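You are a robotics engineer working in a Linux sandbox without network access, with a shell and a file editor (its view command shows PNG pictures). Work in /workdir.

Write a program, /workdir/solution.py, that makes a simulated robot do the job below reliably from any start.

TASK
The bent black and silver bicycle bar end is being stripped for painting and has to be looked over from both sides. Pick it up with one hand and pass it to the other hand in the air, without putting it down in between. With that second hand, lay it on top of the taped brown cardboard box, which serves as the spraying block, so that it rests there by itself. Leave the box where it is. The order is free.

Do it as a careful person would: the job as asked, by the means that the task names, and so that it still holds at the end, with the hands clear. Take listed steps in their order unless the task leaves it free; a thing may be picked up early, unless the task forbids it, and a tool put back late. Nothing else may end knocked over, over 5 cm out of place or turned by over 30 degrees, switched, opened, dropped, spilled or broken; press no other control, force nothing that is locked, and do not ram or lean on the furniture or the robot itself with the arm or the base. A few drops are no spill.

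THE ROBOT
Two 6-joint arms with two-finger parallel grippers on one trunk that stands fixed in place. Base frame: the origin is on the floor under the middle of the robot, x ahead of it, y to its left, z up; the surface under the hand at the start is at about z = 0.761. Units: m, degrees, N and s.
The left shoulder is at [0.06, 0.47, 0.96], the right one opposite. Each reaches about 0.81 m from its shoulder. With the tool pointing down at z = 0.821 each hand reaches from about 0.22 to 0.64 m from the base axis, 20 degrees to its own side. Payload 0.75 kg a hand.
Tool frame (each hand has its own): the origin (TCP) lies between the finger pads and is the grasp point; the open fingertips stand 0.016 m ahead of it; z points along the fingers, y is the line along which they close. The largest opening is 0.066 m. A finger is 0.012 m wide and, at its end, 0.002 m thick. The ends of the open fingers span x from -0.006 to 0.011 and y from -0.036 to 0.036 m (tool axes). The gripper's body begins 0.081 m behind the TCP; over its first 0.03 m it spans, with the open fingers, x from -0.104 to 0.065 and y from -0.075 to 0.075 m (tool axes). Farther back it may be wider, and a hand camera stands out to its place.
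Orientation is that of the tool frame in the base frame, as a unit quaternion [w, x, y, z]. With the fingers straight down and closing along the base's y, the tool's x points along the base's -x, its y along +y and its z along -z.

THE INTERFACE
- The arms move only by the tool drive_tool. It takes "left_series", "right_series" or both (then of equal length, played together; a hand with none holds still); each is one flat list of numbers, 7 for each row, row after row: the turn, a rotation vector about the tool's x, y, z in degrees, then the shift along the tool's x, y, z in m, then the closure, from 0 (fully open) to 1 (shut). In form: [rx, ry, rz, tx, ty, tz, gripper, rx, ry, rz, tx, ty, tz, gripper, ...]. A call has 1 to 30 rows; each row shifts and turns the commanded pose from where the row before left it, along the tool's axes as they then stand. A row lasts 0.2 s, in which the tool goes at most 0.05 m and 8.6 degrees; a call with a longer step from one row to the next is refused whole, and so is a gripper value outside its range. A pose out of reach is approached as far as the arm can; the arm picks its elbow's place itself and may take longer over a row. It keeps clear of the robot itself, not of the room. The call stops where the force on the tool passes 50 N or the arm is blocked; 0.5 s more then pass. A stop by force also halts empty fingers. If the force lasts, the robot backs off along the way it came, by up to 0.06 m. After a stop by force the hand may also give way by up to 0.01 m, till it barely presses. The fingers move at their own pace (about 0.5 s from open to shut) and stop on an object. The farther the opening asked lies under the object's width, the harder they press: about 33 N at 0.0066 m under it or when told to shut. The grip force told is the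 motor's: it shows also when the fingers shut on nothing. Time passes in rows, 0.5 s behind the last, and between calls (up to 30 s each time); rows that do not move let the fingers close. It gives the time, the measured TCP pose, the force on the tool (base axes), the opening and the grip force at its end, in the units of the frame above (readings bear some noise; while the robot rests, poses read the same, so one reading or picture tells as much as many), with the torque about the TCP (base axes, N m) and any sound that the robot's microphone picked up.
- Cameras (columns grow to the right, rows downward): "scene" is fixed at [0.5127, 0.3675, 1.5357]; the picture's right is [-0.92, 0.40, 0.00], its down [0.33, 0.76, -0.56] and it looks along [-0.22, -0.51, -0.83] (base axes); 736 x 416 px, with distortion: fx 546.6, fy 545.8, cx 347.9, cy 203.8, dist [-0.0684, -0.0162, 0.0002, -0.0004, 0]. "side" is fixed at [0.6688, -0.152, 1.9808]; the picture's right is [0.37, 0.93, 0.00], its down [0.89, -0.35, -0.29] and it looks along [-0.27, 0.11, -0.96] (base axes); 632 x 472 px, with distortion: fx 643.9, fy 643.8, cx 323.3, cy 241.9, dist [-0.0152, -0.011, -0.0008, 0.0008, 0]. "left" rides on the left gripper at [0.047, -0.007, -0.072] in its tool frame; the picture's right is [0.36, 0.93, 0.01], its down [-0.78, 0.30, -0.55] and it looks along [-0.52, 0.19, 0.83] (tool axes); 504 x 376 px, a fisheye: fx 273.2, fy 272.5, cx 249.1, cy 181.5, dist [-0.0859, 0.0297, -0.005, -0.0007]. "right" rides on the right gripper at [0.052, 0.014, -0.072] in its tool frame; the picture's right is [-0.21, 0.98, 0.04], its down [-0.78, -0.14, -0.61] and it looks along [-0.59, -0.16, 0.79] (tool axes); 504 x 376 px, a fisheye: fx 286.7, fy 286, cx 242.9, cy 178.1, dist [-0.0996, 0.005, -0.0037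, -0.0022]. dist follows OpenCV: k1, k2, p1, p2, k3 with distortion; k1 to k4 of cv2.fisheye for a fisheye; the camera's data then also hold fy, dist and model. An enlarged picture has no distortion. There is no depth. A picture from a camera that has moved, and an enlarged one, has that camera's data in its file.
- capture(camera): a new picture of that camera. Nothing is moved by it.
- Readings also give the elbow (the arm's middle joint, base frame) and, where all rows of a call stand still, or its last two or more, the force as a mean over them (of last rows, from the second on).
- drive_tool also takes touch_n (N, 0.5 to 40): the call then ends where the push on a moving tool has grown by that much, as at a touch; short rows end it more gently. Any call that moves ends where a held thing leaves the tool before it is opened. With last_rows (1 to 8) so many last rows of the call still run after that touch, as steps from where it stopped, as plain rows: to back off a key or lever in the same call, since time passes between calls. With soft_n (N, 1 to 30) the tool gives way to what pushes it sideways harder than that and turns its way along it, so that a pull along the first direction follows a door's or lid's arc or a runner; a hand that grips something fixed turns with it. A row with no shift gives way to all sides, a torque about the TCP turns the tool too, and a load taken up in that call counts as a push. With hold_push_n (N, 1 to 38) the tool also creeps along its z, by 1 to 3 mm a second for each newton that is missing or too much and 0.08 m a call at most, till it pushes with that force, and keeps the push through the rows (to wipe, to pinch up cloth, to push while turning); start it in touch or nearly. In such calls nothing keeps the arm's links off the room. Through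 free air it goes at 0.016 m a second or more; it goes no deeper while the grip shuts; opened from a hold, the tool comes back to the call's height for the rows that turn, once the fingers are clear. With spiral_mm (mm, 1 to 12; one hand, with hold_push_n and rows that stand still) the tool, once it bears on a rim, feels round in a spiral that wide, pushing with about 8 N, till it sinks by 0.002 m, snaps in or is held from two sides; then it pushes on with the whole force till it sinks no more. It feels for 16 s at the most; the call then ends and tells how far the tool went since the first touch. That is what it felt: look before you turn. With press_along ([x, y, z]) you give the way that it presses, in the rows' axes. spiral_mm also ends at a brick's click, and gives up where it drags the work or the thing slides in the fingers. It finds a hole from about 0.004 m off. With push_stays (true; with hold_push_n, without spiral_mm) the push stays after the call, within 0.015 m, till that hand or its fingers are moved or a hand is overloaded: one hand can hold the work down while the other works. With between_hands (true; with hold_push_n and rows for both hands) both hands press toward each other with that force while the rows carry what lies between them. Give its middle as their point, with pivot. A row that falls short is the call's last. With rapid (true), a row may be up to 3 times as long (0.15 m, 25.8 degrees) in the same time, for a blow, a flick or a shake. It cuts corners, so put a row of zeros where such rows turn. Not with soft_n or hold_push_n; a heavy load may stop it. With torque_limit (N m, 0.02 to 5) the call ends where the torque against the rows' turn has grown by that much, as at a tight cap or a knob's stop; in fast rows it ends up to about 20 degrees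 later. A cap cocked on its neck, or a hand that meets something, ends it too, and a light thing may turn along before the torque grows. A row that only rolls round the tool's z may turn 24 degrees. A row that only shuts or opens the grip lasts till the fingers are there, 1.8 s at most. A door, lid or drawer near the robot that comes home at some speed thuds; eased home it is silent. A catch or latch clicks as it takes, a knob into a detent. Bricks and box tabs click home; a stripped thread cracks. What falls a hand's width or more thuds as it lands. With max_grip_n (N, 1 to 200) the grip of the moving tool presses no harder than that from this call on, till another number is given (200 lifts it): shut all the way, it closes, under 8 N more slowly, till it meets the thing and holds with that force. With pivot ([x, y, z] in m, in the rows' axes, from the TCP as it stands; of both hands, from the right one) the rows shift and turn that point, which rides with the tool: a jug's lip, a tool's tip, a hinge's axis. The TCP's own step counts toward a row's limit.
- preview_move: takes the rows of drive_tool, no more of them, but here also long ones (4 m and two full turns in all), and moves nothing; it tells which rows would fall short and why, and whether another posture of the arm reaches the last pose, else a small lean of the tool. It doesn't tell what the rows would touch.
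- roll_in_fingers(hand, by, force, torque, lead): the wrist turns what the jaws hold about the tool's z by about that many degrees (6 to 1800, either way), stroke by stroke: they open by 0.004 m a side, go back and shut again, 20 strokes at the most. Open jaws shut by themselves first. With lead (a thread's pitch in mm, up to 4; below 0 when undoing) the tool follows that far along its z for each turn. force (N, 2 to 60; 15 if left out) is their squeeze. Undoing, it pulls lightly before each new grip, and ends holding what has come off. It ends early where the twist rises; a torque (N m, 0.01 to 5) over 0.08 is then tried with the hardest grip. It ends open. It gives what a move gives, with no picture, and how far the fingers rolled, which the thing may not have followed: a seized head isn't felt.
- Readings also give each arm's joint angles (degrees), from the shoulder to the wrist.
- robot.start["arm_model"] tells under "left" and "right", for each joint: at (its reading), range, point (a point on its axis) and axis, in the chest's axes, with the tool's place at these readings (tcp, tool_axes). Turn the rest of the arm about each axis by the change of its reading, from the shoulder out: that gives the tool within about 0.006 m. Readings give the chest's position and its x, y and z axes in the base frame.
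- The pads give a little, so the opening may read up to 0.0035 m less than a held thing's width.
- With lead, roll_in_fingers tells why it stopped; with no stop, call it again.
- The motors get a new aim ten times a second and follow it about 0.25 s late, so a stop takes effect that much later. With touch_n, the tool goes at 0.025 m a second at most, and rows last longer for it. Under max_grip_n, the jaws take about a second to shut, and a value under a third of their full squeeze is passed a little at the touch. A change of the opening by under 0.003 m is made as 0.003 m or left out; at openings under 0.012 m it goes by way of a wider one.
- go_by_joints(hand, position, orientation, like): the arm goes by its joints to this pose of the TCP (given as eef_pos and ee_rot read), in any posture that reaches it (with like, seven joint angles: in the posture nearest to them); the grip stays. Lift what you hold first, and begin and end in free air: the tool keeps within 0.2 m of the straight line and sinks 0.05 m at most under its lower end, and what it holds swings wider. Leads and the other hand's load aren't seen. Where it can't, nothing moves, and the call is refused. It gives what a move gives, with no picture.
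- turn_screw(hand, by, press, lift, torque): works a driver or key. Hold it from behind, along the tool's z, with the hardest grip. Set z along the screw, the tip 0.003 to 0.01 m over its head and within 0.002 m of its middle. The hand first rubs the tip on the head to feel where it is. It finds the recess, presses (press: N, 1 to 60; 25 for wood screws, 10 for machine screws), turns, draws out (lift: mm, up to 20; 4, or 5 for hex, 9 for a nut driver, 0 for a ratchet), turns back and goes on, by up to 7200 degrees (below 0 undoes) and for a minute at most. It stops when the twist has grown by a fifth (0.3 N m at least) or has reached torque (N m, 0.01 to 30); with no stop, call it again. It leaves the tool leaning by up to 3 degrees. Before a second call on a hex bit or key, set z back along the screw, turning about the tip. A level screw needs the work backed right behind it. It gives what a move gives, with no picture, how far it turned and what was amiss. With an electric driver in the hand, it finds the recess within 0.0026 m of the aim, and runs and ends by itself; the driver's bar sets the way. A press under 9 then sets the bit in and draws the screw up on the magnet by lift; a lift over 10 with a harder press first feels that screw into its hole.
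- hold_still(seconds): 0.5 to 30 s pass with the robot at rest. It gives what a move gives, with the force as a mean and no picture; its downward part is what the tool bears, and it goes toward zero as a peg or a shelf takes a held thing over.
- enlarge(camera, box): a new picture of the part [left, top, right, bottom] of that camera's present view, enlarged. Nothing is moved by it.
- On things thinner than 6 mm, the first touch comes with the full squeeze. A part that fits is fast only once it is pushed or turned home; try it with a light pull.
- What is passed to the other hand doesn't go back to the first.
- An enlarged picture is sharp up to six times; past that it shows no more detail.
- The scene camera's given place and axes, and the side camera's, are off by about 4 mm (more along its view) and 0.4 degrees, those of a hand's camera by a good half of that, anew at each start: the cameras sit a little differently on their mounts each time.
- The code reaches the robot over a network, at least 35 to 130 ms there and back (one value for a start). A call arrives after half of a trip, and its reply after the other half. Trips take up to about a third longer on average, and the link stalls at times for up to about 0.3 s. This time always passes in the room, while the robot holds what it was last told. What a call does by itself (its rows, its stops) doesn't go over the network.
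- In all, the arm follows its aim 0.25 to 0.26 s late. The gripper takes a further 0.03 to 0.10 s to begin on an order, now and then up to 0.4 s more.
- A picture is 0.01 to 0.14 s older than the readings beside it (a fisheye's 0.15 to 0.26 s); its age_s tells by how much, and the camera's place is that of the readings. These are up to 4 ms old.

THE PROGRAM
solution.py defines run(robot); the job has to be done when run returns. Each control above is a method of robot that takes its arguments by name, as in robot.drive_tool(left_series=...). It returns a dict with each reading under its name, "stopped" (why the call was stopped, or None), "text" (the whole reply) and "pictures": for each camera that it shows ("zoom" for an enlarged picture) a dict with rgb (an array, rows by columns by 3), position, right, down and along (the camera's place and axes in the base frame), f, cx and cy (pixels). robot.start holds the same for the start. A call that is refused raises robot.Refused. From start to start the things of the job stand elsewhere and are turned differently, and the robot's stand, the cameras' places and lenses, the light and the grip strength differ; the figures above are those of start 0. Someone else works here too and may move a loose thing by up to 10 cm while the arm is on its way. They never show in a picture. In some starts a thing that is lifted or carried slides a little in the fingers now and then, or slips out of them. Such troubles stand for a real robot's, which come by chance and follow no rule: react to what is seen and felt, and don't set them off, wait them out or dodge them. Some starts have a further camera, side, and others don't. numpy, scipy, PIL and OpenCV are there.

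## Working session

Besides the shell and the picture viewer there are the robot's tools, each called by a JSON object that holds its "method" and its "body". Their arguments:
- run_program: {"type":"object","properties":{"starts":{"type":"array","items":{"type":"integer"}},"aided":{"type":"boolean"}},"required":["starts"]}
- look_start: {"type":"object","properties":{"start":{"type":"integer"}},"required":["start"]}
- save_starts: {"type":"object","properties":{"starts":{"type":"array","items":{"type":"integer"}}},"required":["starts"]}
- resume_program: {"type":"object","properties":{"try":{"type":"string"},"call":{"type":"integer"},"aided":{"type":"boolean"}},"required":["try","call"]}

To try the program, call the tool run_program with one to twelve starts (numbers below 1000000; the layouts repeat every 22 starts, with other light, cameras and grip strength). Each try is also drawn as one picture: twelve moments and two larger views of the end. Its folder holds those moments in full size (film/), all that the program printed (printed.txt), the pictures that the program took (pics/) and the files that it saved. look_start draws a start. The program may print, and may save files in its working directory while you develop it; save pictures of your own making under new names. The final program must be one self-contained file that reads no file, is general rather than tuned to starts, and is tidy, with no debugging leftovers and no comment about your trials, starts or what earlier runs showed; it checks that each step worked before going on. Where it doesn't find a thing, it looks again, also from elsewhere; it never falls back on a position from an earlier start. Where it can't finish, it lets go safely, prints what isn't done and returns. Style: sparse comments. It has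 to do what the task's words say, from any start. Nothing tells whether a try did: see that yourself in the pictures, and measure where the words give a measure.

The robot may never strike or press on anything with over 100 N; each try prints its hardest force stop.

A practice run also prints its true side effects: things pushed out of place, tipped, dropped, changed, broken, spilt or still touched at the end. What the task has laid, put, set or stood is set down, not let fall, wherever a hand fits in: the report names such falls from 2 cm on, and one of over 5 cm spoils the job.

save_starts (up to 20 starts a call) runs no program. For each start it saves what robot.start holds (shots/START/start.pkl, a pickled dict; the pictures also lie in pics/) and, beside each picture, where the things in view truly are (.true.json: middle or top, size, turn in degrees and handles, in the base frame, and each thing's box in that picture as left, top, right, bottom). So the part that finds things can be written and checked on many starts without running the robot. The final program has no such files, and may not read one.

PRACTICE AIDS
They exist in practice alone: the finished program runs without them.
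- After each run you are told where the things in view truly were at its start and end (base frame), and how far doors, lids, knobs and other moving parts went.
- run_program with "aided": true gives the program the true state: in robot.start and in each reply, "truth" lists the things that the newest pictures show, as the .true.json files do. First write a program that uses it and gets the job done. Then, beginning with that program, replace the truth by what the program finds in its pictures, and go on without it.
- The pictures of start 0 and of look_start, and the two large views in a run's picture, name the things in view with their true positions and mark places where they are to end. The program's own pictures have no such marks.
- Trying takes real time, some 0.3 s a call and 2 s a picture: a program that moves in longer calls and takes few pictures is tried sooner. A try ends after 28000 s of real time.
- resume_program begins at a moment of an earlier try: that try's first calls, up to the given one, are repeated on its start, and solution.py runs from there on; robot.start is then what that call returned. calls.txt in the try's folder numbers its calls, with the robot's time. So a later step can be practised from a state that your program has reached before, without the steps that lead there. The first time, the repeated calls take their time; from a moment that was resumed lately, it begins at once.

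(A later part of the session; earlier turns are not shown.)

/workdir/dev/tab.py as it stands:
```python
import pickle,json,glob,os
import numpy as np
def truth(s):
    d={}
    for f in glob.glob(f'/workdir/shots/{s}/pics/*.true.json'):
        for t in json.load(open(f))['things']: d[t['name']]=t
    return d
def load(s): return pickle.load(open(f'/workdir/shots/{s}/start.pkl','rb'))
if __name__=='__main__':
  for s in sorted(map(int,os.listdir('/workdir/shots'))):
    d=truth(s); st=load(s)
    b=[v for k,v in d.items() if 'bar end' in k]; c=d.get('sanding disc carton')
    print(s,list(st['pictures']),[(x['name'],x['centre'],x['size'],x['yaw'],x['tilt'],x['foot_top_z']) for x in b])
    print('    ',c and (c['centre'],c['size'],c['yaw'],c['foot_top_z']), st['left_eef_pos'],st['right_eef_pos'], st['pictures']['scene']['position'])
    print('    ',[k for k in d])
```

```bash
cd /workdir; cat > dev/sheet.py <<'E'
import sys; sys.path.insert(0,'/workdir/dev')
from tab import *
import cv2
def sheet(cam,starts,cols,name,sc=1.0):
    ims=[]
    for s in starts:
        im=load(s)['pictures'][cam]['rgb'][...,::-1].copy()
        im=cv2.resize(im,None,fx=sc,fy=sc,interpolation=cv2.INTER_AREA)
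        cv2.putText(im,str(s),(5,20),0,0.7,(0,255,255),2); ims.append(im)
    h=max(i.shape[0] for i in ims); w=max(i.shape[1] for i in ims)
    rows=(len(ims)+cols-1)//cols
    out=np.zeros((rows*h,cols*w,3),np.uint8)
    for k,i in enumerate(ims): out[k//cols*h:k//cols*h+i.shape[0],k%cols*w:k%cols*w+i.shape[1]]=i
    cv2.imwrite(name,out)
if __name__=='__main__':
    sheet('side',range(0,12),4,'dev/side_a.png',0.75)
    sheet('scene',range(0,12),3,'dev/scene_a.png',0.85)
    sheet('left',range(0,12),4,'dev/left_a.png',0.95)
    for s in range(40):
        p=load(s)['pictures']
        print(s,[(c,p[c]['rgb'].shape[:2],p[c]['f'],p[c]['model']) for c in p], p['side']['position'])
E
python3 dev/sheet.py
```

```text
0 [('scene', (416, 736), 546.6, 'radial'), ('right', (376, 504), 286.7, 'fisheye'), ('left', (376, 504), 273.2, 'fisheye'), ('side', (472, 632), 643.9, 'radial')] [ 0.6688 -0.152   1.9808]
1 [('scene', (416, 736), 454.7, 'radial'), ('right', (376, 504), 251.8, 'fisheye'), ('left', (376, 504), 267.1, 'fisheye'), ('side', (472, 632), 650.4, 'radial')] [ 0.1245 -0.305   1.9913]
2 [('scene', (416, 736), 541.2, 'radial'), ('right', (376, 504), 279.6, 'fisheye'), ('left', (376, 504), 262.4, 'fisheye'), ('side', (472, 632), 583.6, 'radial')] [0.4436 0.1575 1.6708]
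3 [('scene', (416, 736), 509.6, 'radial'), ('right', (376, 504), 281.9, 'fisheye'), ('left', (376, 504), 279.9, 'fisheye'), ('side', (472, 632), 507.6, 'radial')] [0.6257 0.0188 1.6652]
4 [('scene', (416, 736), 519.8, 'radial'), ('right', (376, 504), 267.6, 'fisheye'), ('left', (376, 504), 267.9, 'fisheye'), ('side', (472, 632), 643.9, 'radial')] [ 0.5184 -0.0903  1.6378]
5 [('scene', (416, 736), 432.9, 'radial'), ('right', (376, 504), 277.2, 'fisheye'), ('left', (376, 504), 258.5, 'fisheye'), ('side', (472, 632), 637.5, 'radial')] [0.5823 0.034  2.0975]
6 [('scene', (416, 736), 424.5, 'radial'), ('right', (376, 504), 280.8, 'fisheye'), ('left', (376, 504), 274.2, 'fisheye'), ('side', (472, 632), 580.6, 'radial')] [0.1417 0.2202 1.6576]
7 [('scene', (416, 736), 525.3, 'radial'), ('right', (376, 504), 272.2, 'fisheye'), ('left', (376, 504), 275.9, 'fisheye'), ('side', (472, 632), 637.5, 'radial')] [ 0.5905 -0.0914  2.0811]
8 [('scene', (416, 736), 525.3, 'radial'), ('right', (376, 504), 277.0, 'fisheye'), ('left', (376, 504), 258.5, 'fisheye'), ('side', (472, 632), 650.4, 'radial')] [0.6778 0.1921 1.9498]
9 [('scene', (416, 736), 525.3, 'radial'), ('right', (376, 504), 272.9, 'fisheye'), ('left', (376, 504), 267.6, 'fisheye'), ('side', (472, 632), 472.6, 'radial')] [ 0.4826 -0.2052  1.7015]
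10 [('scene', (416, 736), 530.5, 'radial'), ('right', (376, 504), 261.5, 'fisheye'), ('left', (376, 504), 273.6, 'fisheye'), ('side', (472, 632), 643.9, 'radial')] [ 0.1882 -0.0875  1.6409]
11 [('scene', (416, 736), 520.1, 'radial'), ('right', (376, 504), 275.4, 'fisheye'), ('left', (376, 504), 288.6, 'fisheye'), ('side', (472, 632), 656.9, 'radial')] [ 0.2232 -0.235   2.0272]
12 [('scene', (416, 736), 509.8, 'radial'), ('right', (376, 504), 259.1, 'fisheye'), ('left', (376, 504), 260.7, 'fisheye'), ('side', (472, 632), 527.2, 'radial')] [ 0.5718 -0.1853  1.6516]
13 [('scene', (416, 736), 541.2, 'radial'), ('right', (376, 504), 275.8, 'fisheye'), ('left', (376, 504), 283.1, 'fisheye'), ('side', (472, 632), 572.1, 'radial')] [0.5166 0.0705 1.6266]
14 [('scene', (416, 736), 514.9, 'radial'), ('right', (376, 504), 283.3, 'fisheye'), ('left', (376, 504), 268.7, 'fisheye'), ('side', (472, 632), 663.4, 'radial')] [0.5104 0.0848 2.05  ]
15 [('scene', (416, 736), 541.2, 'radial'), ('right', (376, 504), 264.5, 'fisheye'), ('left', (376, 504), 265.7, 'fisheye'), ('side', (472, 632), 484.3, 'radial')] [ 0.5194 -0.2412  1.665 ]
16 [('scene', (416, 736), 516.5, 'radial'), ('right', (376, 504), 269.5, 'fisheye'), ('left', (376, 504), 259.3, 'fisheye'), ('side', (472, 632), 579.5, 'radial')] [0.6283 0.1657 1.6744]
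17 [('scene', (416, 736), 502.6, 'radial'), ('right', (376, 504), 256.0, 'fisheye'), ('left', (376, 504), 264.2, 'fisheye'), ('side', (472, 632), 477.7, 'radial')] [ 0.6191 -0.2366  1.655 ]
18 [('scene', (416, 736), 476.0, 'radial'), ('right', (376, 504), 269.1, 'fisheye'), ('left', (376, 504), 281.6, 'fisheye'), ('side', (472, 632), 637.5, 'radial')] [ 0.4946 -0.0847  1.7414]
19 [('scene', (416, 736), 471.6, 'radial'), ('right', (376, 504), 269.1, 'fisheye'), ('left', (376, 504), 286.3, 'fisheye'), ('side', (472, 632), 468.3, 'radial')] [ 0.3868 -0.3346  1.7781]
20 [('scene', (416, 736), 501.4, 'radial'), ('right', (376, 504), 290.5, 'fisheye'), ('left', (376, 504), 241.2, 'fisheye'), ('side', (472, 632), 650.4, 'radial')] [0.644  0.0292 2.0153]
21 [('scene', (416, 736), 495.4, 'radial'), ('right', (376, 504), 271.0, 'fisheye'), ('left', (376, 504), 266.2, 'fisheye'), ('side', (472, 632), 650.4, 'radial')] [ 0.4572 -0.0494  2.0362]
22 [('scene', (416, 736), 433.1, 'radial'), ('right', (376, 504), 276.9, 'fisheye'), ('left', (376, 504), 267.8, 'fisheye'), ('side', (472, 632), 631.2, 'radial')] [ 0.3836 -0.3077  1.9983]
23 [('scene', (416, 736), 557.6, 'radial'), ('right', (376, 504), 273.3, 'fisheye'), ('left', (376, 504), 271.0, 'fisheye'), ('side', (472, 632), 656.9, 'radial')] [0.4223 0.3933 2.0013]
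24 [('scene', (416, 736), 535.8, 'radial'), ('right', (376, 504), 248.2, 'fisheye'), ('left', (376, 504), 281.9, 'fisheye'), ('side', (472, 632), 523.0, 'radial')] [ 0.1106 -0.0998  1.6434]
25 [('scene', (416, 736), 552.0, 'radial'), ('right', (376, 504), 285.7, 'fisheye'), ('left', (376, 504), 260.9, 'fisheye'), ('side', (472, 632), 479.5, 'radial')] [ 0.5865 -0.1709  1.6477]
26 [('scene', (416, 736), 525.3, 'radial'), ('right', (376, 504), 275.2, 'fisheye'), ('left', (376, 504), 271.8, 'fisheye'), ('side', (472, 632), 631.2, 'radial')] [ 0.0797 -0.1936  1.6068]
27 [('scene', (416, 736), 439.9, 'radial'), ('right', (376, 504), 262.9, 'fisheye'), ('left', (376, 504), 269.6, 'fisheye'), ('side', (472, 632), 496.8, 'radial')] [ 0.318  -0.2741  1.7573]
28 [('scene', (416, 736), 552.0, 'radial'), ('right', (376, 504), 258.7, 'fisheye'), ('left', (376, 504), 274.5, 'fisheye'), ('side', (472, 632), 650.4, 'radial')] [ 0.5081 -0.2237  2.0109]
29 [('scene', (416, 736), 526.1, 'radial'), ('right', (376, 504), 260.8, 'fisheye'), ('left', (376, 504), 256.5, 'fisheye'), ('side', (472, 632), 656.9, 'radial')] [0.5753 0.1904 2.0293]
30 [('scene', (416, 736), 514.9, 'radial'), ('right', (376, 504), 258.1, 'fisheye'), ('left', (376, 504), 272.5, 'fisheye'), ('side', (472, 632), 550.2, 'radial')] [ 0.4205 -0.0048  1.6626]
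31 [('scene', (416, 736), 525.3, 'radial'), ('right', (376, 504), 273.8, 'fisheye'), ('left', (376, 504), 257.8, 'fisheye'), ('side', (472, 632), 656.9, 'radial')] [0.3229 0.1954 2.0568]
32 [('scene', (416, 736), 520.1, 'radial'), ('right', (376, 504), 256.6, 'fisheye'), ('left', (376, 504), 281.3, 'fisheye'), ('side', (472, 632), 631.2, 'radial')] [-0.027   0.013   1.9397]
33 [('scene', (416, 736), 546.6, 'radial'), ('right', (376, 504), 269.5, 'fisheye'), ('left', (376, 504), 247.8, 'fisheye'), ('side', (472, 632), 656.9, 'radial')] [ 0.5617 -0.2442  2.0245]
34 [('scene', (416, 736), 525.3, 'radial'), ('right', (376, 504), 269.0, 'fisheye'), ('left', (376, 504), 262.8, 'fisheye'), ('side', (472, 632), 563.4, 'radial')] [ 0.5268 -0.143   1.6625]
35 [('scene', (416, 736), 514.9, 'radial'), ('right', (376, 504), 269.8, 'fisheye'), ('left', (376, 504), 272.7, 'fisheye'), ('side', (472, 632), 620.3, 'radial')] [ 0.5259 -0.1488  1.6351]
36 [('scene', (416, 736), 415.0, 'radial'), ('right', (376, 504), 278.8, 'fisheye'), ('left', (376, 504), 276.9, 'fisheye'), ('side', (472, 632), 605.2, 'radial')] [ 0.4617 -0.1882  1.7316]
37 [('scene', (416, 736), 519.6, 'radial'), ('right', (376, 504), 259.3, 'fisheye'), ('left', (376, 504), 273.3, 'fisheye'), ('side', (472, 632), 656.9, 'radial')] [0.3142 0.0867 2.0567]
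38 [('scene', (416, 736), 482.4, 'radial'), ('right', (376, 504), 271.6, 'fisheye'), ('left', (376, 504), 251.3, 'fisheye'), ('side', (472, 632), 650.4, 'radial')] [ 0.6299 -0.1796  2.0047]
39 [('scene', (416, 736), 476.2, 'radial'), ('right', (376, 504), 247.1, 'fisheye'), ('left', (376, 504), 264.4, 'fisheye'), ('side', (472, 632), 643.9, 'radial')] [ 0.5944 -0.3702  1.9995]
```

View /workdir/dev/side_a.png

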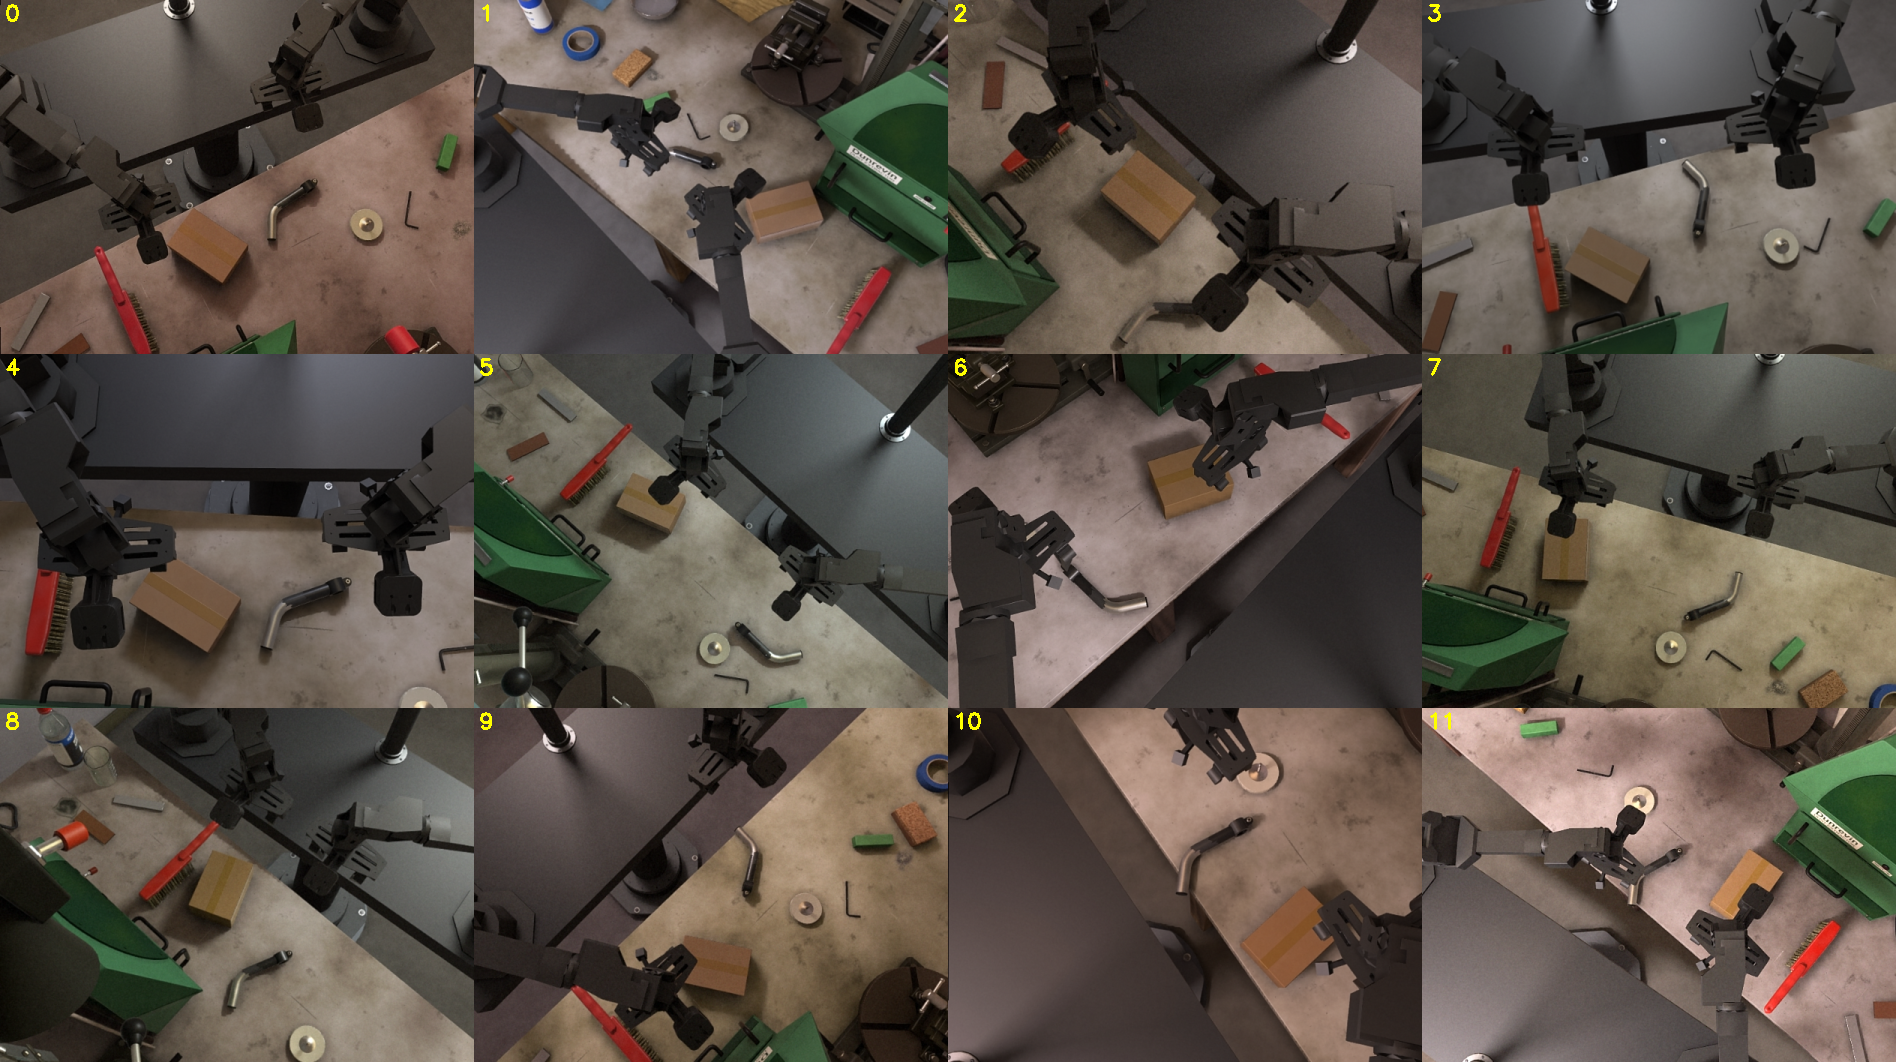

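View /workdir/dev/scene_a.png

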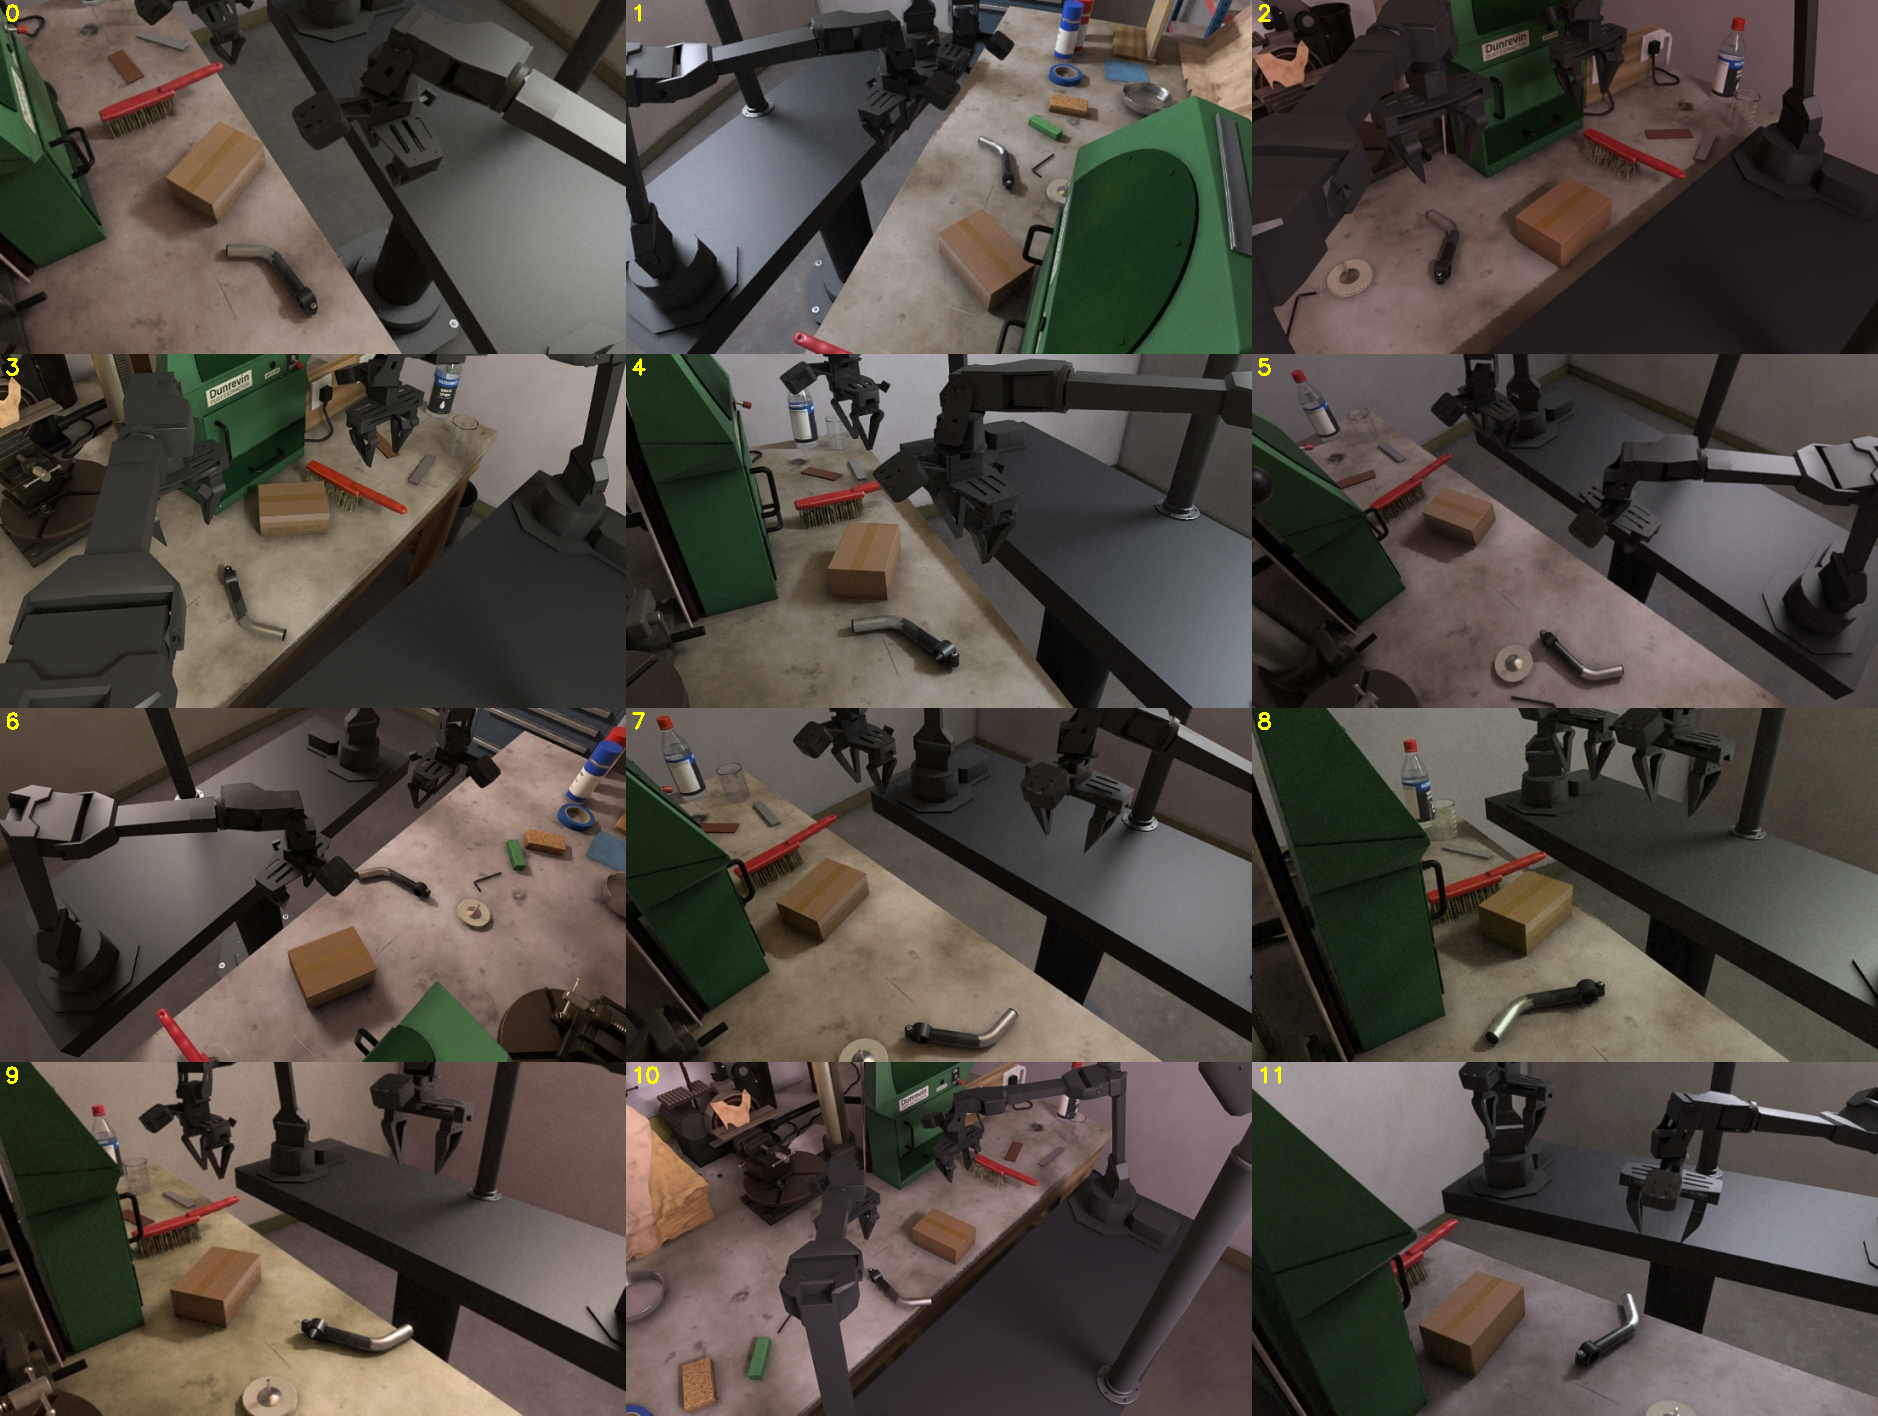

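View /workdir/dev/left_a.png

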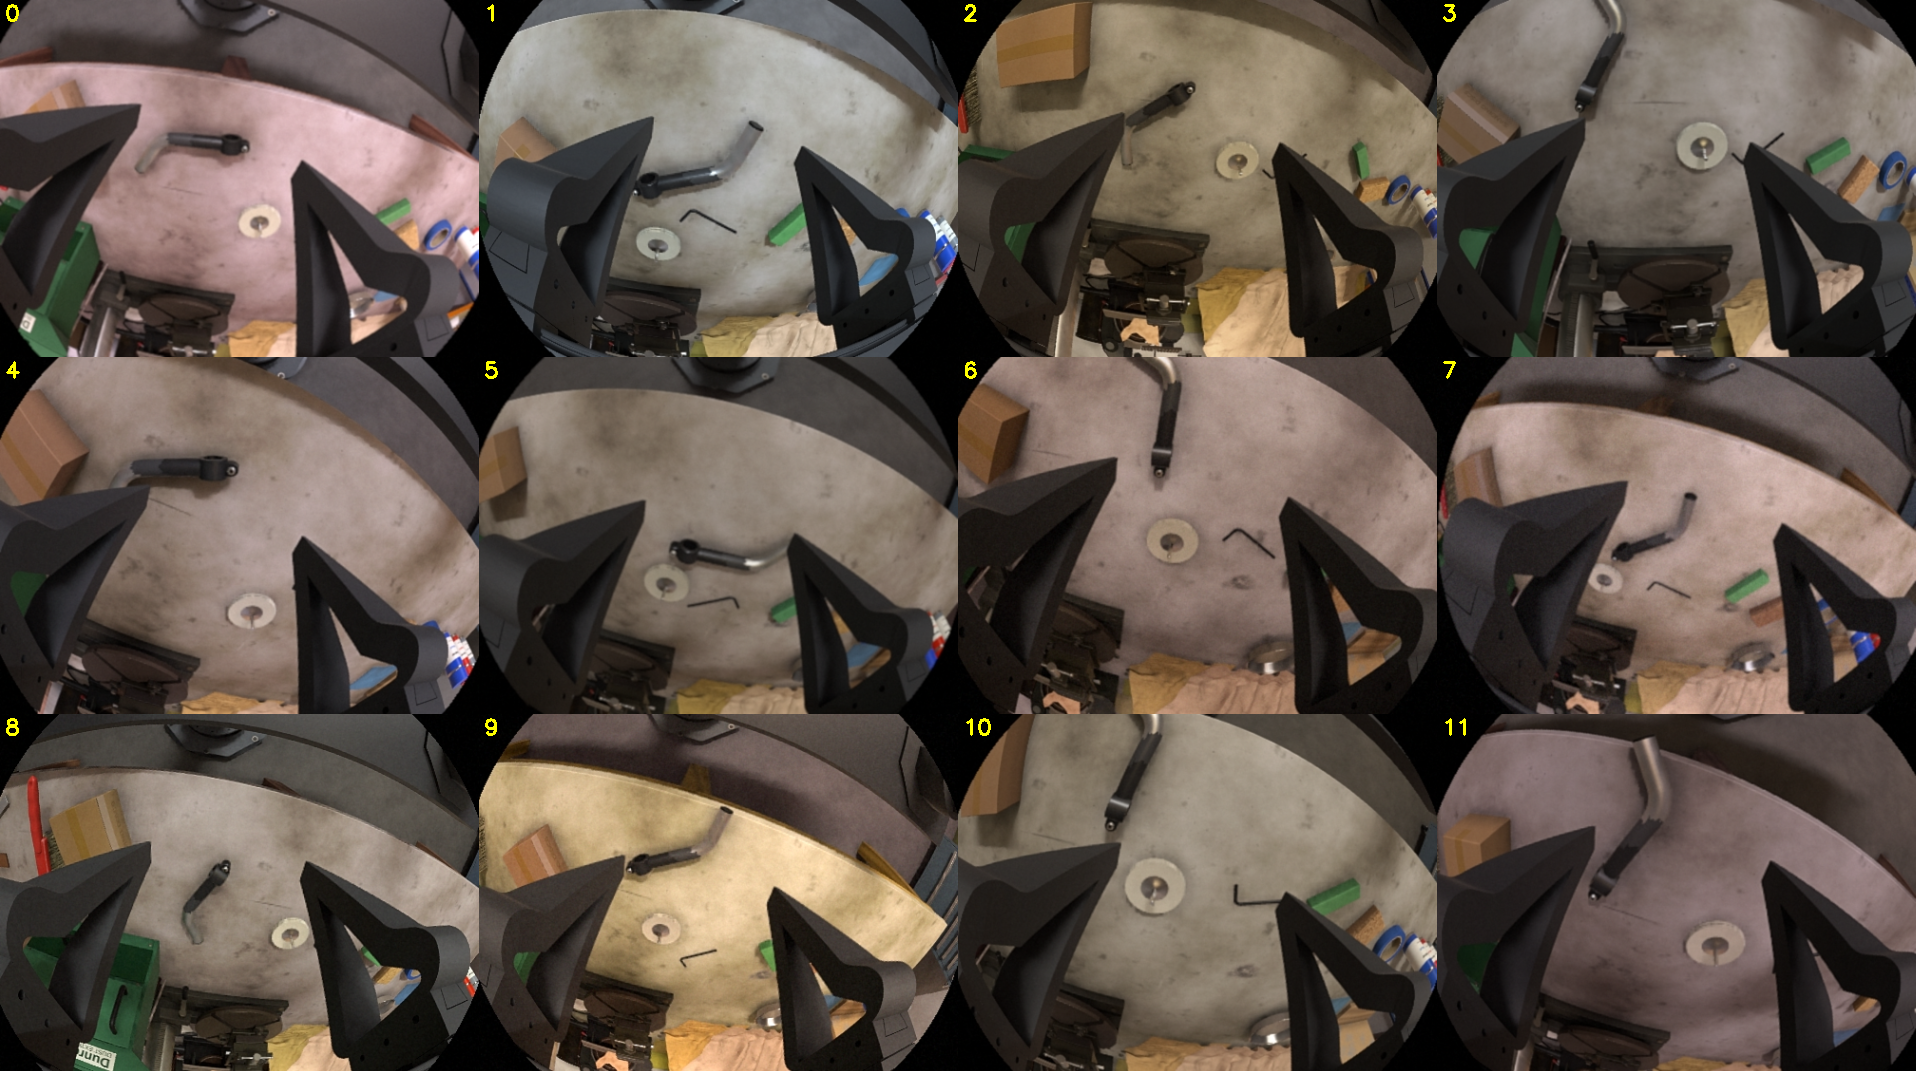

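```bash
cd /workdir; cat > solution.py <<'E'
import numpy as np, pickle, cv2
from scipy.spatial.transform import Rotation as Rot

def proj(p, X):
    d=np.asarray(X,float)-p['position']; z=d@p['along']; x=d@p['right']/z; y=d@p['down']/z
    r2=x*x+y*y; k=p['dist']; s=1+k[0]*r2+k[1]*r2*r2
    return p['cx']+p['f']*x*s, p['cy']+p['f']*y*s, z

def run(robot):
    log=[]
    def call(name, **k):
        try: r=getattr(robot,name)(**k)
        except robot.Refused as e:
            print('REFUSED',name,e); return None
        log.append((name,k,r)); print('==',name,{a:b for a,b in k.items() if 'series' not in a},list(r.get('pictures',{})),[x for x in r]); print(r['text']); return r
    s=robot.start
    print(s['truth'])
    T={t['name']:t for t in (s['truth']['things'] if isinstance(s['truth'],dict) else s['truth'])}
    for nm in ('left bar end','sanding disc carton'):
      c=T[nm]['centre']
      for cam in ('scene','side'):
        p=s['pictures'][cam]; u,v,z=proj(p,c); h=p['f']*0.12/z
        r=call('enlarge',camera=cam,box=[int(u-h),int(v-h),int(u+h),int(v+h)])
        if r: print({a:(b if a!='rgb' else b.shape) for a,b in r['pictures']['zoom'].items()})
    call('drive_tool',left_series=[0,0,0,0,0,0,0])
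    call('drive_tool',left_series=[0,0,0,0,0,0,0])
    call('drive_tool',left_series=[0,0,0,-0.03,0,0.02,0]*4)
    call('drive_tool',left_series=[0,0,0,0,0,0,0])
    call('drive_tool',left_series=[0,0,0,0,0,0.02,0]*2)
    call('capture',camera='left')
    call('enlarge',camera='left',box=[100,50,400,300])
    call('preview_move',left_series=[90,0,0,0,0,0,0])
    call('hold_still',seconds=1)
    pickle.dump(log,open('log.pkl','wb'))
E
```

```text
(no output)
```

{"method": "run_program", "body": {"starts": [0], "aided": true}}

```text
start 0: the program ran to its end; ended at 7 s after 13 calls; force stops 0; side effects: none; picture: runs/003_start0/film.png
truly, at the start (base frame, m): left bar end middle [0.436, 0.071, 0.775], turned -78.0 degrees; sanding disc carton middle [0.45, -0.161, 0.798], turned -146.0 degrees; hand brush middle [0.497, -0.395, 0.8], turned 6.0 degrees; pinch bolt middle [0.39, 0.153, 0.782], turned -78.0 degrees; filter door middle [0.698, -0.275, 0.963], turned to 0.0 degrees (shut 0.0, open 110.0); extractor switch middle [0.694, -0.395, 1.05], turned to -0.0 degrees (shut 0.0, open 50.0); filter cartridge middle [0.758, -0.277, 0.943], turned -84.0 degrees; dust drawer middle [0.738, -0.279, 0.833], slid to 0.0 (shut 0.0, open 0.09); polishing mop middle [0.541, 0.233, 0.784], turned -115.0 degrees; steel plate middle [0.561, -0.573, 0.763], turned -75.0 degrees
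truly, at the end (base frame, m): left bar end middle [0.436, 0.071, 0.775], turned -78.0 degrees; sanding disc carton middle [0.45, -0.161, 0.798], turned -146.0 degrees; pinch bolt middle [0.39, 0.153, 0.782], turned -78.0 degrees; polishing mop middle [0.541, 0.233, 0.784], turned -115.0 degrees; hand brush middle [0.497, -0.395, 0.8], turned 6.0 degrees; filter door middle [0.698, -0.275, 0.963], turned to 0.0 degrees (shut 0.0, open 110.0); extractor switch middle [0.694, -0.395, 1.05], turned to -0.0 degrees (shut 0.0, open 50.0); hex key middle [0.55, 0.366, 0.763], turned -36.0 degrees; filter cartridge middle [0.758, -0.277, 0.943], turned -84.0 degrees; dust drawer middle [0.738, -0.279, 0.833], slid to 0.0 (shut 0.0, open 0.09); steel plate middle [0.561, -0.573, 0.763], turned -75.0 degrees
truly, parts that move: filter door turns from 0 (shut) to 110 (open) degrees: 0 at the start, 0 to 0 on the way, 0 at the end; extractor switch turns from 0 (shut) to 50 (open) degrees: -0 at the start, -0 to -0 on the way, -0 at the end; dust drawer slides from 0 (shut) to 90 (open) mm: 0 at the start, 0 to 0 on the way, 0 at the end
ool's z of", 'chest position', 'chest axes', 'truth', 'pictures']
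time: 5.2
left_eef_pos: [0.3941, 0.0949, 0.9524]
left_ee_rot: [0.001, 0.0, 1.0, 0.001]
left_contact_force: [3.0, -3.2, 6.2]
left_wrist_torque: [0.33, 0.11, 0.02]
left_finger_gap: 0.0659
left_finger_force: 0.0
left_joint angles: [48.3, 30.7, 0.0, 66.1, 0.0, 83.2, 48.3]
left_elbow: [0.1961, 0.3169, 1.1871]
right_eef_pos: [0.3805, -0.2477, 1.0135]
right_ee_rot: [-0.005, -0.001, 1.0, -0.003]
right_contact_force: [-0.3, 0.2, -0.3]
right_wrist_torque: [-0.08, -0.01, 0.05]
right_finger_gap: 0.0659
right_finger_force: 0.1
right_joint angles: [34.7, 6.9, 0.0, 90.3, 0.0, 83.6, 34.6]
right_elbow: [0.138, -0.4159, 1.2511]
left joints allow a turn about the tool's z of: [220.0, -120.0]
chest position: [-0.0, 0.0, 0.9602]
chest axes: [[1.0, 0.0, 0.0], [0.0, 1.0, 0.0], [0.0, 0.0, 1.0]]
== capture {'camera': 'left'} ['left'] ['stopped', 'text', 'taken', 'truth', 'pictures']
taken
== enlarge {'camera': 'left', 'box': [100, 50, 400, 300]} ['zoom'] ['stopped', 'text', '1.29 times; it has an f, cx and cy of its own', 'truth', 'pictures']
1.29 times; it has an f, cx and cy of its own
== preview_move {} [] ['stopped', 'text', 'every row is in reach', 'truth', 'pictures']
every row is in reach
== hold_still {'seconds': 1} [] ['stopped', 'text', 'time', 'left_eef_pos', 'left_ee_rot', 'left_contact_force', 'left_mean force', 'left_wrist_torque', 'left_finger_gap', 'left_finger_force', 'left_joint angles', 'left_elbow', 'right_eef_pos', 'right_ee_rot', 'right_contact_force', 'right_mean force', 'right_wrist_torque', 'right_finger_gap', 'right_finger_force', 'right_joint angles', 'right_elbow', 'chest position', 'chest axes', 'truth', 'pictures']
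time: 7.1
left_eef_pos: [0.3942, 0.0948, 0.9511]
left_ee_rot: [0.0, 0.0, 1.0, 0.001]
left_contact_force: [2.8, -3.7, 6.6]
left_mean force: [2.44, -3.13, 6.34]
left_wrist_torque: [0.32, 0.19, 0.03]
left_finger_gap: 0.0659
left_finger_force: 0.0
left_joint angles: [48.3, 30.8, 0.0, 66.2, 0.0, 83.1, 48.3]
left_elbow: [0.1961, 0.3169, 1.1871]
right_eef_pos: [0.3805, -0.2477, 1.0135]
right_ee_rot: [-0.005, -0.001, 1.0, -0.003]
right_contact_force: [0.5, -0.1, 0.2]
right_mean force: [0.14, 0.23, 0.47]
right_wrist_torque: [-0.09, 0.0, 0.0]
right_finger_gap: 0.0659
right_finger_force: 0.1
right_joint angles: [34.7, 6.9, 0.0, 90.3, 0.0, 83.6, 34.6]
right_elbow: [0.138, -0.4159, 1.2511]
chest position: [-0.0, 0.0, 0.9602]
chest axes: [[1.0, 0.0, 0.0], [0.0, 1.0, 0.0], [0.0, 0.0, 1.0]]
```

```bash
cd /workdir/runs/003_start0; ls . pics film; cat calls.txt | cut -c1-200; grep -n -E "^==|left_eef|left_ee_rot|^\{|left_contact|mean" printed.txt | cut -c1-420
```

```text
.:
calls.txt
film
film.png
log.pkl
pics
printed.txt
solution.py

film:
00_0s.png
01_0s.png
02_0s.png
03_5s.png
04_5s.png
05_5s.png
06_5s.png
07_5s.png
08_5s.png
09_7s.png
10_7s.png
11_7s.png

pics:
000_left.json
000_left.png
000_right.json
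000_right.png
000_scene.json
000_scene.png
000_side.json
000_side.png
001_zoom.json
001_zoom.png
002_zoom.json
002_zoom.png
003_zoom.json
003_zoom.png
004_zoom.json
004_zoom.png
011_left.json
011_left.png
012_zoom.json
012_zoom.png
1 0.1 s enlarge
2 0.2 s enlarge
3 0.3 s enlarge
4 0.4 s enlarge
5 1.2 s drive_tool
6 2.0 s drive_tool
7 3.4 s drive_tool
8 4.2 s drive_tool
9 5.2 s drive_tool
10 5.3 s capture
11 5.4 s enlarge
12 5.5 s preview_move
13 7.1 s hold_still
2:== enlarge {'camera': 'scene', 'box': [233, 241, 397, 405]} ['zoom'] ['stopped', 'text', '2.49 times; it has an f, cx and cy of its own', 'truth', 'pictures']
4:{'position': array([0.5127, 0.3675, 1.5357]), 'right': array([-0.9176,  0.3975,  0.    ]), 'down': array([ 0.3291,  0.7597, -0.5608]), 'along': array([-0.2229, -0.5146, -0.828 ]), 'f': 1362.7, 'cx': 451.1, 'cy': -93.1, 'age_s': 0.029, 'rgb': (416, 736, 3)}
5:== enlarge {'camera': 'side', 'box': [324, 214, 448, 338]} ['zoom'] ['stopped', 'text', '3.80 times; it has an f, cx and cy of its own', 'truth', 'pictures']
7:{'position': array([ 0.6688, -0.152 ,  1.9808]), 'right': array([0.3684, 0.9297, 0.    ]), 'down': array([ 0.8892, -0.3523, -0.2918]), 'along': array([-0.2713,  0.1075, -0.9565]), 'f': 2449.6, 'cx': 77.4, 'cy': 106.1, 'age_s': 0.044, 'rgb': (472, 632, 3)}
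8:== enlarge {'camera': 'scene', 'box': [181, 125, 328, 271]} ['zoom'] ['stopped', 'text', '2.82 times; it has an f, cx and cy of its own', 'truth', 'pictures']
10:{'position': array([0.5127, 0.3675, 1.5357]), 'right': array([-0.9176,  0.3975,  0.    ]), 'down': array([ 0.3291,  0.7597, -0.5608]), 'along': array([-0.2229, -0.5146, -0.828 ]), 'f': 1543.1, 'cx': 633.4, 'cy': 224.5, 'age_s': 0.05, 'rgb': (416, 736, 3)}
11:== enlarge {'camera': 'side', 'box': [210, 260, 340, 390]} ['zoom'] ['stopped', 'text', '3.62 times; it has an f, cx and cy of its own', 'truth', 'pictures']
13:{'position': array([ 0.6688, -0.152 ,  1.9808]), 'right': array([0.3684, 0.9297, 0.    ]), 'down': array([ 0.8892, -0.3523, -0.2918]), 'along': array([-0.2713,  0.1075, -0.9565]), 'f': 2333.6, 'cx': 491.4, 'cy': -65.8, 'age_s': 0.025, 'rgb': (472, 632, 3)}
14:== drive_tool {} [] ['stopped', 'text', 'time', 'left_eef_pos', 'left_ee_rot', 'left_contact_force', 'left_mean force', 'left_wrist_torque', 'left_finger_gap', 'left_finger_force', 'left_joint angles', 'left_elbow', 'right_eef_pos', 'right_ee_rot', 'right_contact_force', 'right_mean force', 'right_wrist_torque', 'right_finger_gap', 'right_finger_force', 'right_joint angles', 'right_elbow', "left joints allow a tur
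16:left_eef_pos: [0.2745, 0.0951, 1.063]
17:left_ee_rot: [-0.003, 0.0, 1.0, 0.007]
18:left_contact_force: [-5.7, 10.5, -8.3]
19:left_mean force: [-5.58, 11.0, -8.42]
28:right_mean force: [0.02, -0.1, 0.54]
37:== drive_tool {} [] ['stopped', 'text', 'time', 'left_eef_pos', 'left_ee_rot', 'left_contact_force', 'left_mean force', 'left_wrist_torque', 'left_finger_gap', 'left_finger_force', 'left_joint angles', 'left_elbow', 'right_eef_pos', 'right_ee_rot', 'right_contact_force', 'right_mean force', 'right_wrist_torque', 'right_finger_gap', 'right_finger_force', 'right_joint angles', 'right_elbow', "left joints allow a tur
39:left_eef_pos: [0.2745, 0.0951, 1.063]
40:left_ee_rot: [-0.003, 0.0, 1.0, 0.007]
41:left_contact_force: [-5.6, 11.7, -8.0]
42:left_mean force: [-5.4, 10.88, -7.84]
51:right_mean force: [0.16, -0.34, 0.4]
60:== drive_tool {} [] ['stopped', 'text', 'time', 'left_eef_pos', 'left_ee_rot', 'left_contact_force', 'left_wrist_torque', 'left_finger_gap', 'left_finger_force', 'left_joint angles', 'left_elbow', 'right_eef_pos', 'right_ee_rot', 'right_contact_force', 'right_wrist_torque', 'right_finger_gap', 'right_finger_force', 'right_joint angles', 'right_elbow', "left joints allow a turn about the tool's z of", 'chest positi
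62:left_eef_pos: [0.3905, 0.0984, 0.9872]
63:left_ee_rot: [-0.005, 0.0, 1.0, 0.008]
64:left_contact_force: [-15.2, 17.6, -5.2]
81:== drive_tool {} [] ['stopped', 'text', 'time', 'left_eef_pos', 'left_ee_rot', 'left_contact_force', 'left_mean force', 'left_wrist_torque', 'left_finger_gap', 'left_finger_force', 'left_joint angles', 'left_elbow', 'right_eef_pos', 'right_ee_rot', 'right_contact_force', 'right_mean force', 'right_wrist_torque', 'right_finger_gap', 'right_finger_force', 'right_joint angles', 'right_elbow', "left joints allow a tur
83:left_eef_pos: [0.3911, 0.098, 0.9868]
84:left_ee_rot: [-0.004, 0.0, 1.0, 0.007]
85:left_contact_force: [-15.3, 16.9, -5.0]
86:left_mean force: [-15.39, 16.78, -5.45]
95:right_mean force: [0.22, 0.34, 0.41]
104:== drive_tool {} [] ['stopped', 'text', 'time', 'left_eef_pos', 'left_ee_rot', 'left_contact_force', 'left_wrist_torque', 'left_finger_gap', 'left_finger_force', 'left_joint angles', 'left_elbow', 'right_eef_pos', 'right_ee_rot', 'right_contact_force', 'right_wrist_torque', 'right_finger_gap', 'right_finger_force', 'right_joint angles', 'right_elbow', "left joints allow a turn about the tool's z of", 'chest posit
106:left_eef_pos: [0.3941, 0.0949, 0.9524]
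107:left_ee_rot: [0.001, 0.0, 1.0, 0.001]
108:left_contact_force: [3.0, -3.2, 6.2]
125:== capture {'camera': 'left'} ['left'] ['stopped', 'text', 'taken', 'truth', 'pictures']
127:== enlarge {'camera': 'left', 'box': [100, 50, 400, 300]} ['zoom'] ['stopped', 'text', '1.29 times; it has an f, cx and cy of its own', 'truth', 'pictures']
129:== preview_move {} [] ['stopped', 'text', 'every row is in reach', 'truth', 'pictures']
131:== hold_still {'seconds': 1} [] ['stopped', 'text', 'time', 'left_eef_pos', 'left_ee_rot', 'left_contact_force', 'left_mean force', 'left_wrist_torque', 'left_finger_gap', 'left_finger_force', 'left_joint angles', 'left_elbow', 'right_eef_pos', 'right_ee_rot', 'right_contact_force', 'right_mean force', 'right_wrist_torque', 'right_finger_gap', 'right_finger_force', 'right_joint angles', 'right_elbow', 'chest posi
133:left_eef_pos: [0.3942, 0.0948, 0.9511]
134:left_ee_rot: [0.0, 0.0, 1.0, 0.001]
135:left_contact_force: [2.8, -3.7, 6.6]
136:left_mean force: [2.44, -3.13, 6.34]
145:right_mean force: [0.14, 0.23, 0.47]
```

```bash
cd /workdir/runs/003_start0/pics; python3 -c "
import cv2,numpy as np
a=[cv2.imread(f'00{i}_zoom.png') for i in (1,2,3,4)]
o=np.zeros((944,1368,3),np.uint8)
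o[:416,:736]=a[0];o[:472,736:]=a[1];o[472:888,:736]=a[2];o[472:,736:]=a[3]
cv2.imwrite('/workdir/dev/z.png',o)"
```

```text
(no output)
```

View /workdir/dev/z.png

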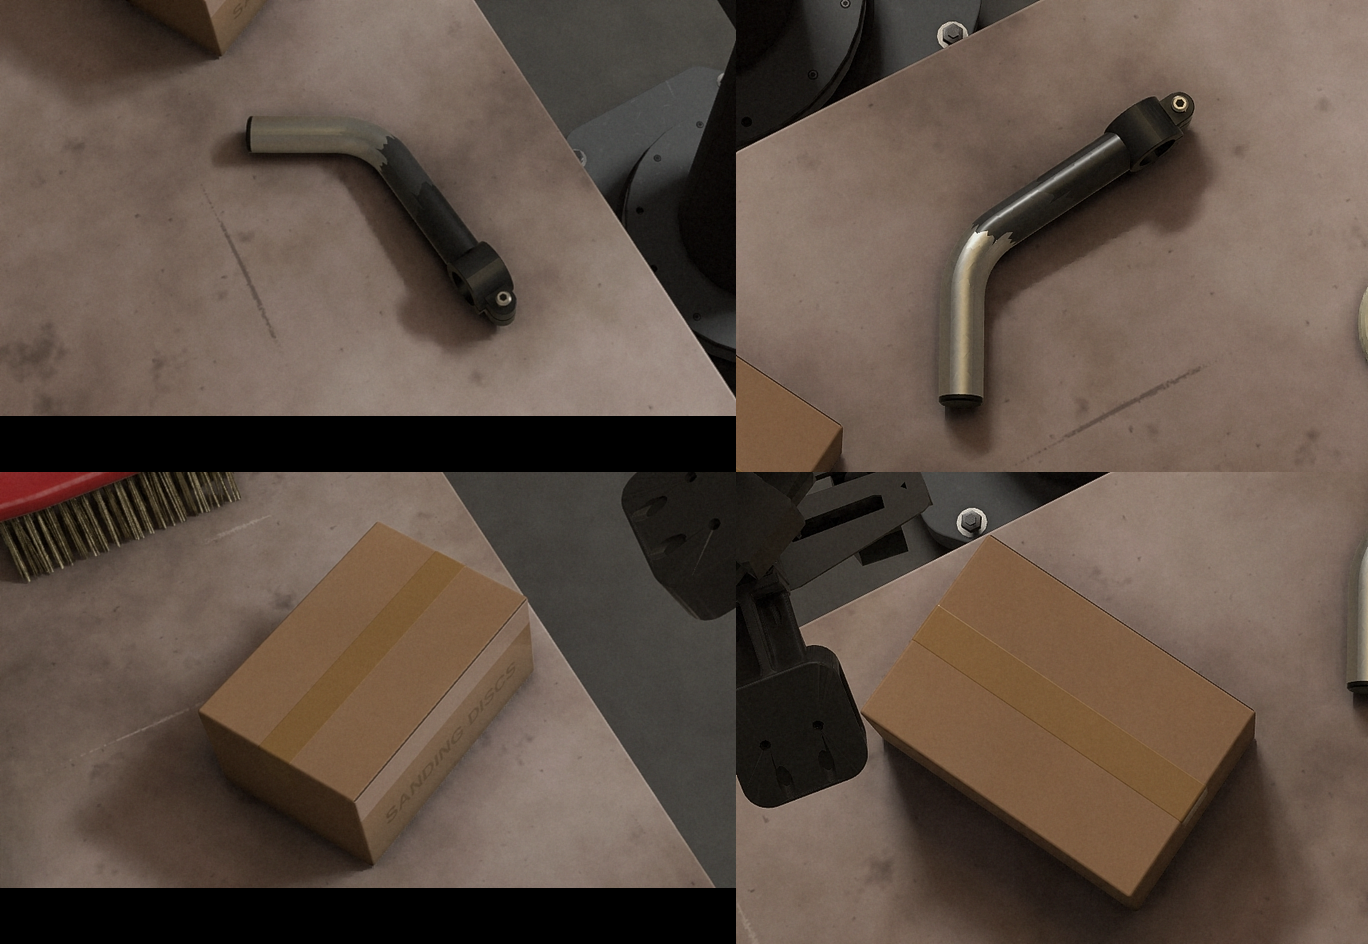

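```bash
cd /workdir; cat > dev/rect0.py <<'E'
import pickle,numpy as np,cv2
log=pickle.load(open('runs/003_start0/log.pkl','rb'))
c=np.array([0.436,0.071,0.775]); a=np.radians(-78)
ex=np.array([np.cos(a),np.sin(a),0]); ey=np.array([-np.sin(a),np.cos(a),0])
outs=[]
for k in (1,0):
    p=log[k][2]['pictures']['zoom']
    xs=np.arange(-0.12,0.12,0.0002); ys=np.arange(0.06,-0.06,-0.0002)
    X=c+xs[None,:,None]*ex+ys[:,None,None]*ey
    d=X-p['position']; z=d@p['along']; u=p['cx']+p['f']*(d@p['right'])/z; v=p['cy']+p['f']*(d@p['down'])/z
    im=cv2.remap(p['rgb'][...,::-1].copy(),u.astype('f4'),v.astype('f4'),cv2.INTER_CUBIC)
    im=(255*(im/255.)**0.6).astype('u1')
    for x in range(-120,121,10):
        for y in range(-60,61,10):
            cv2.circle(im,(int((x+120)*5),int((60-y)*5)),2 if x%50 or y%50 else 4,(0,255,255),-1)
    outs.append(im)
    dd=p['position']-c; print(dd@ex/dd[2],dd@ey/dd[2])
cv2.imwrite('dev/z.png',np.vstack(outs))
E
python3 dev/rect0.py
```

```text
0.22103894226738513 0.15039679416028323
-0.3602917535583688 0.1796631225236606
```

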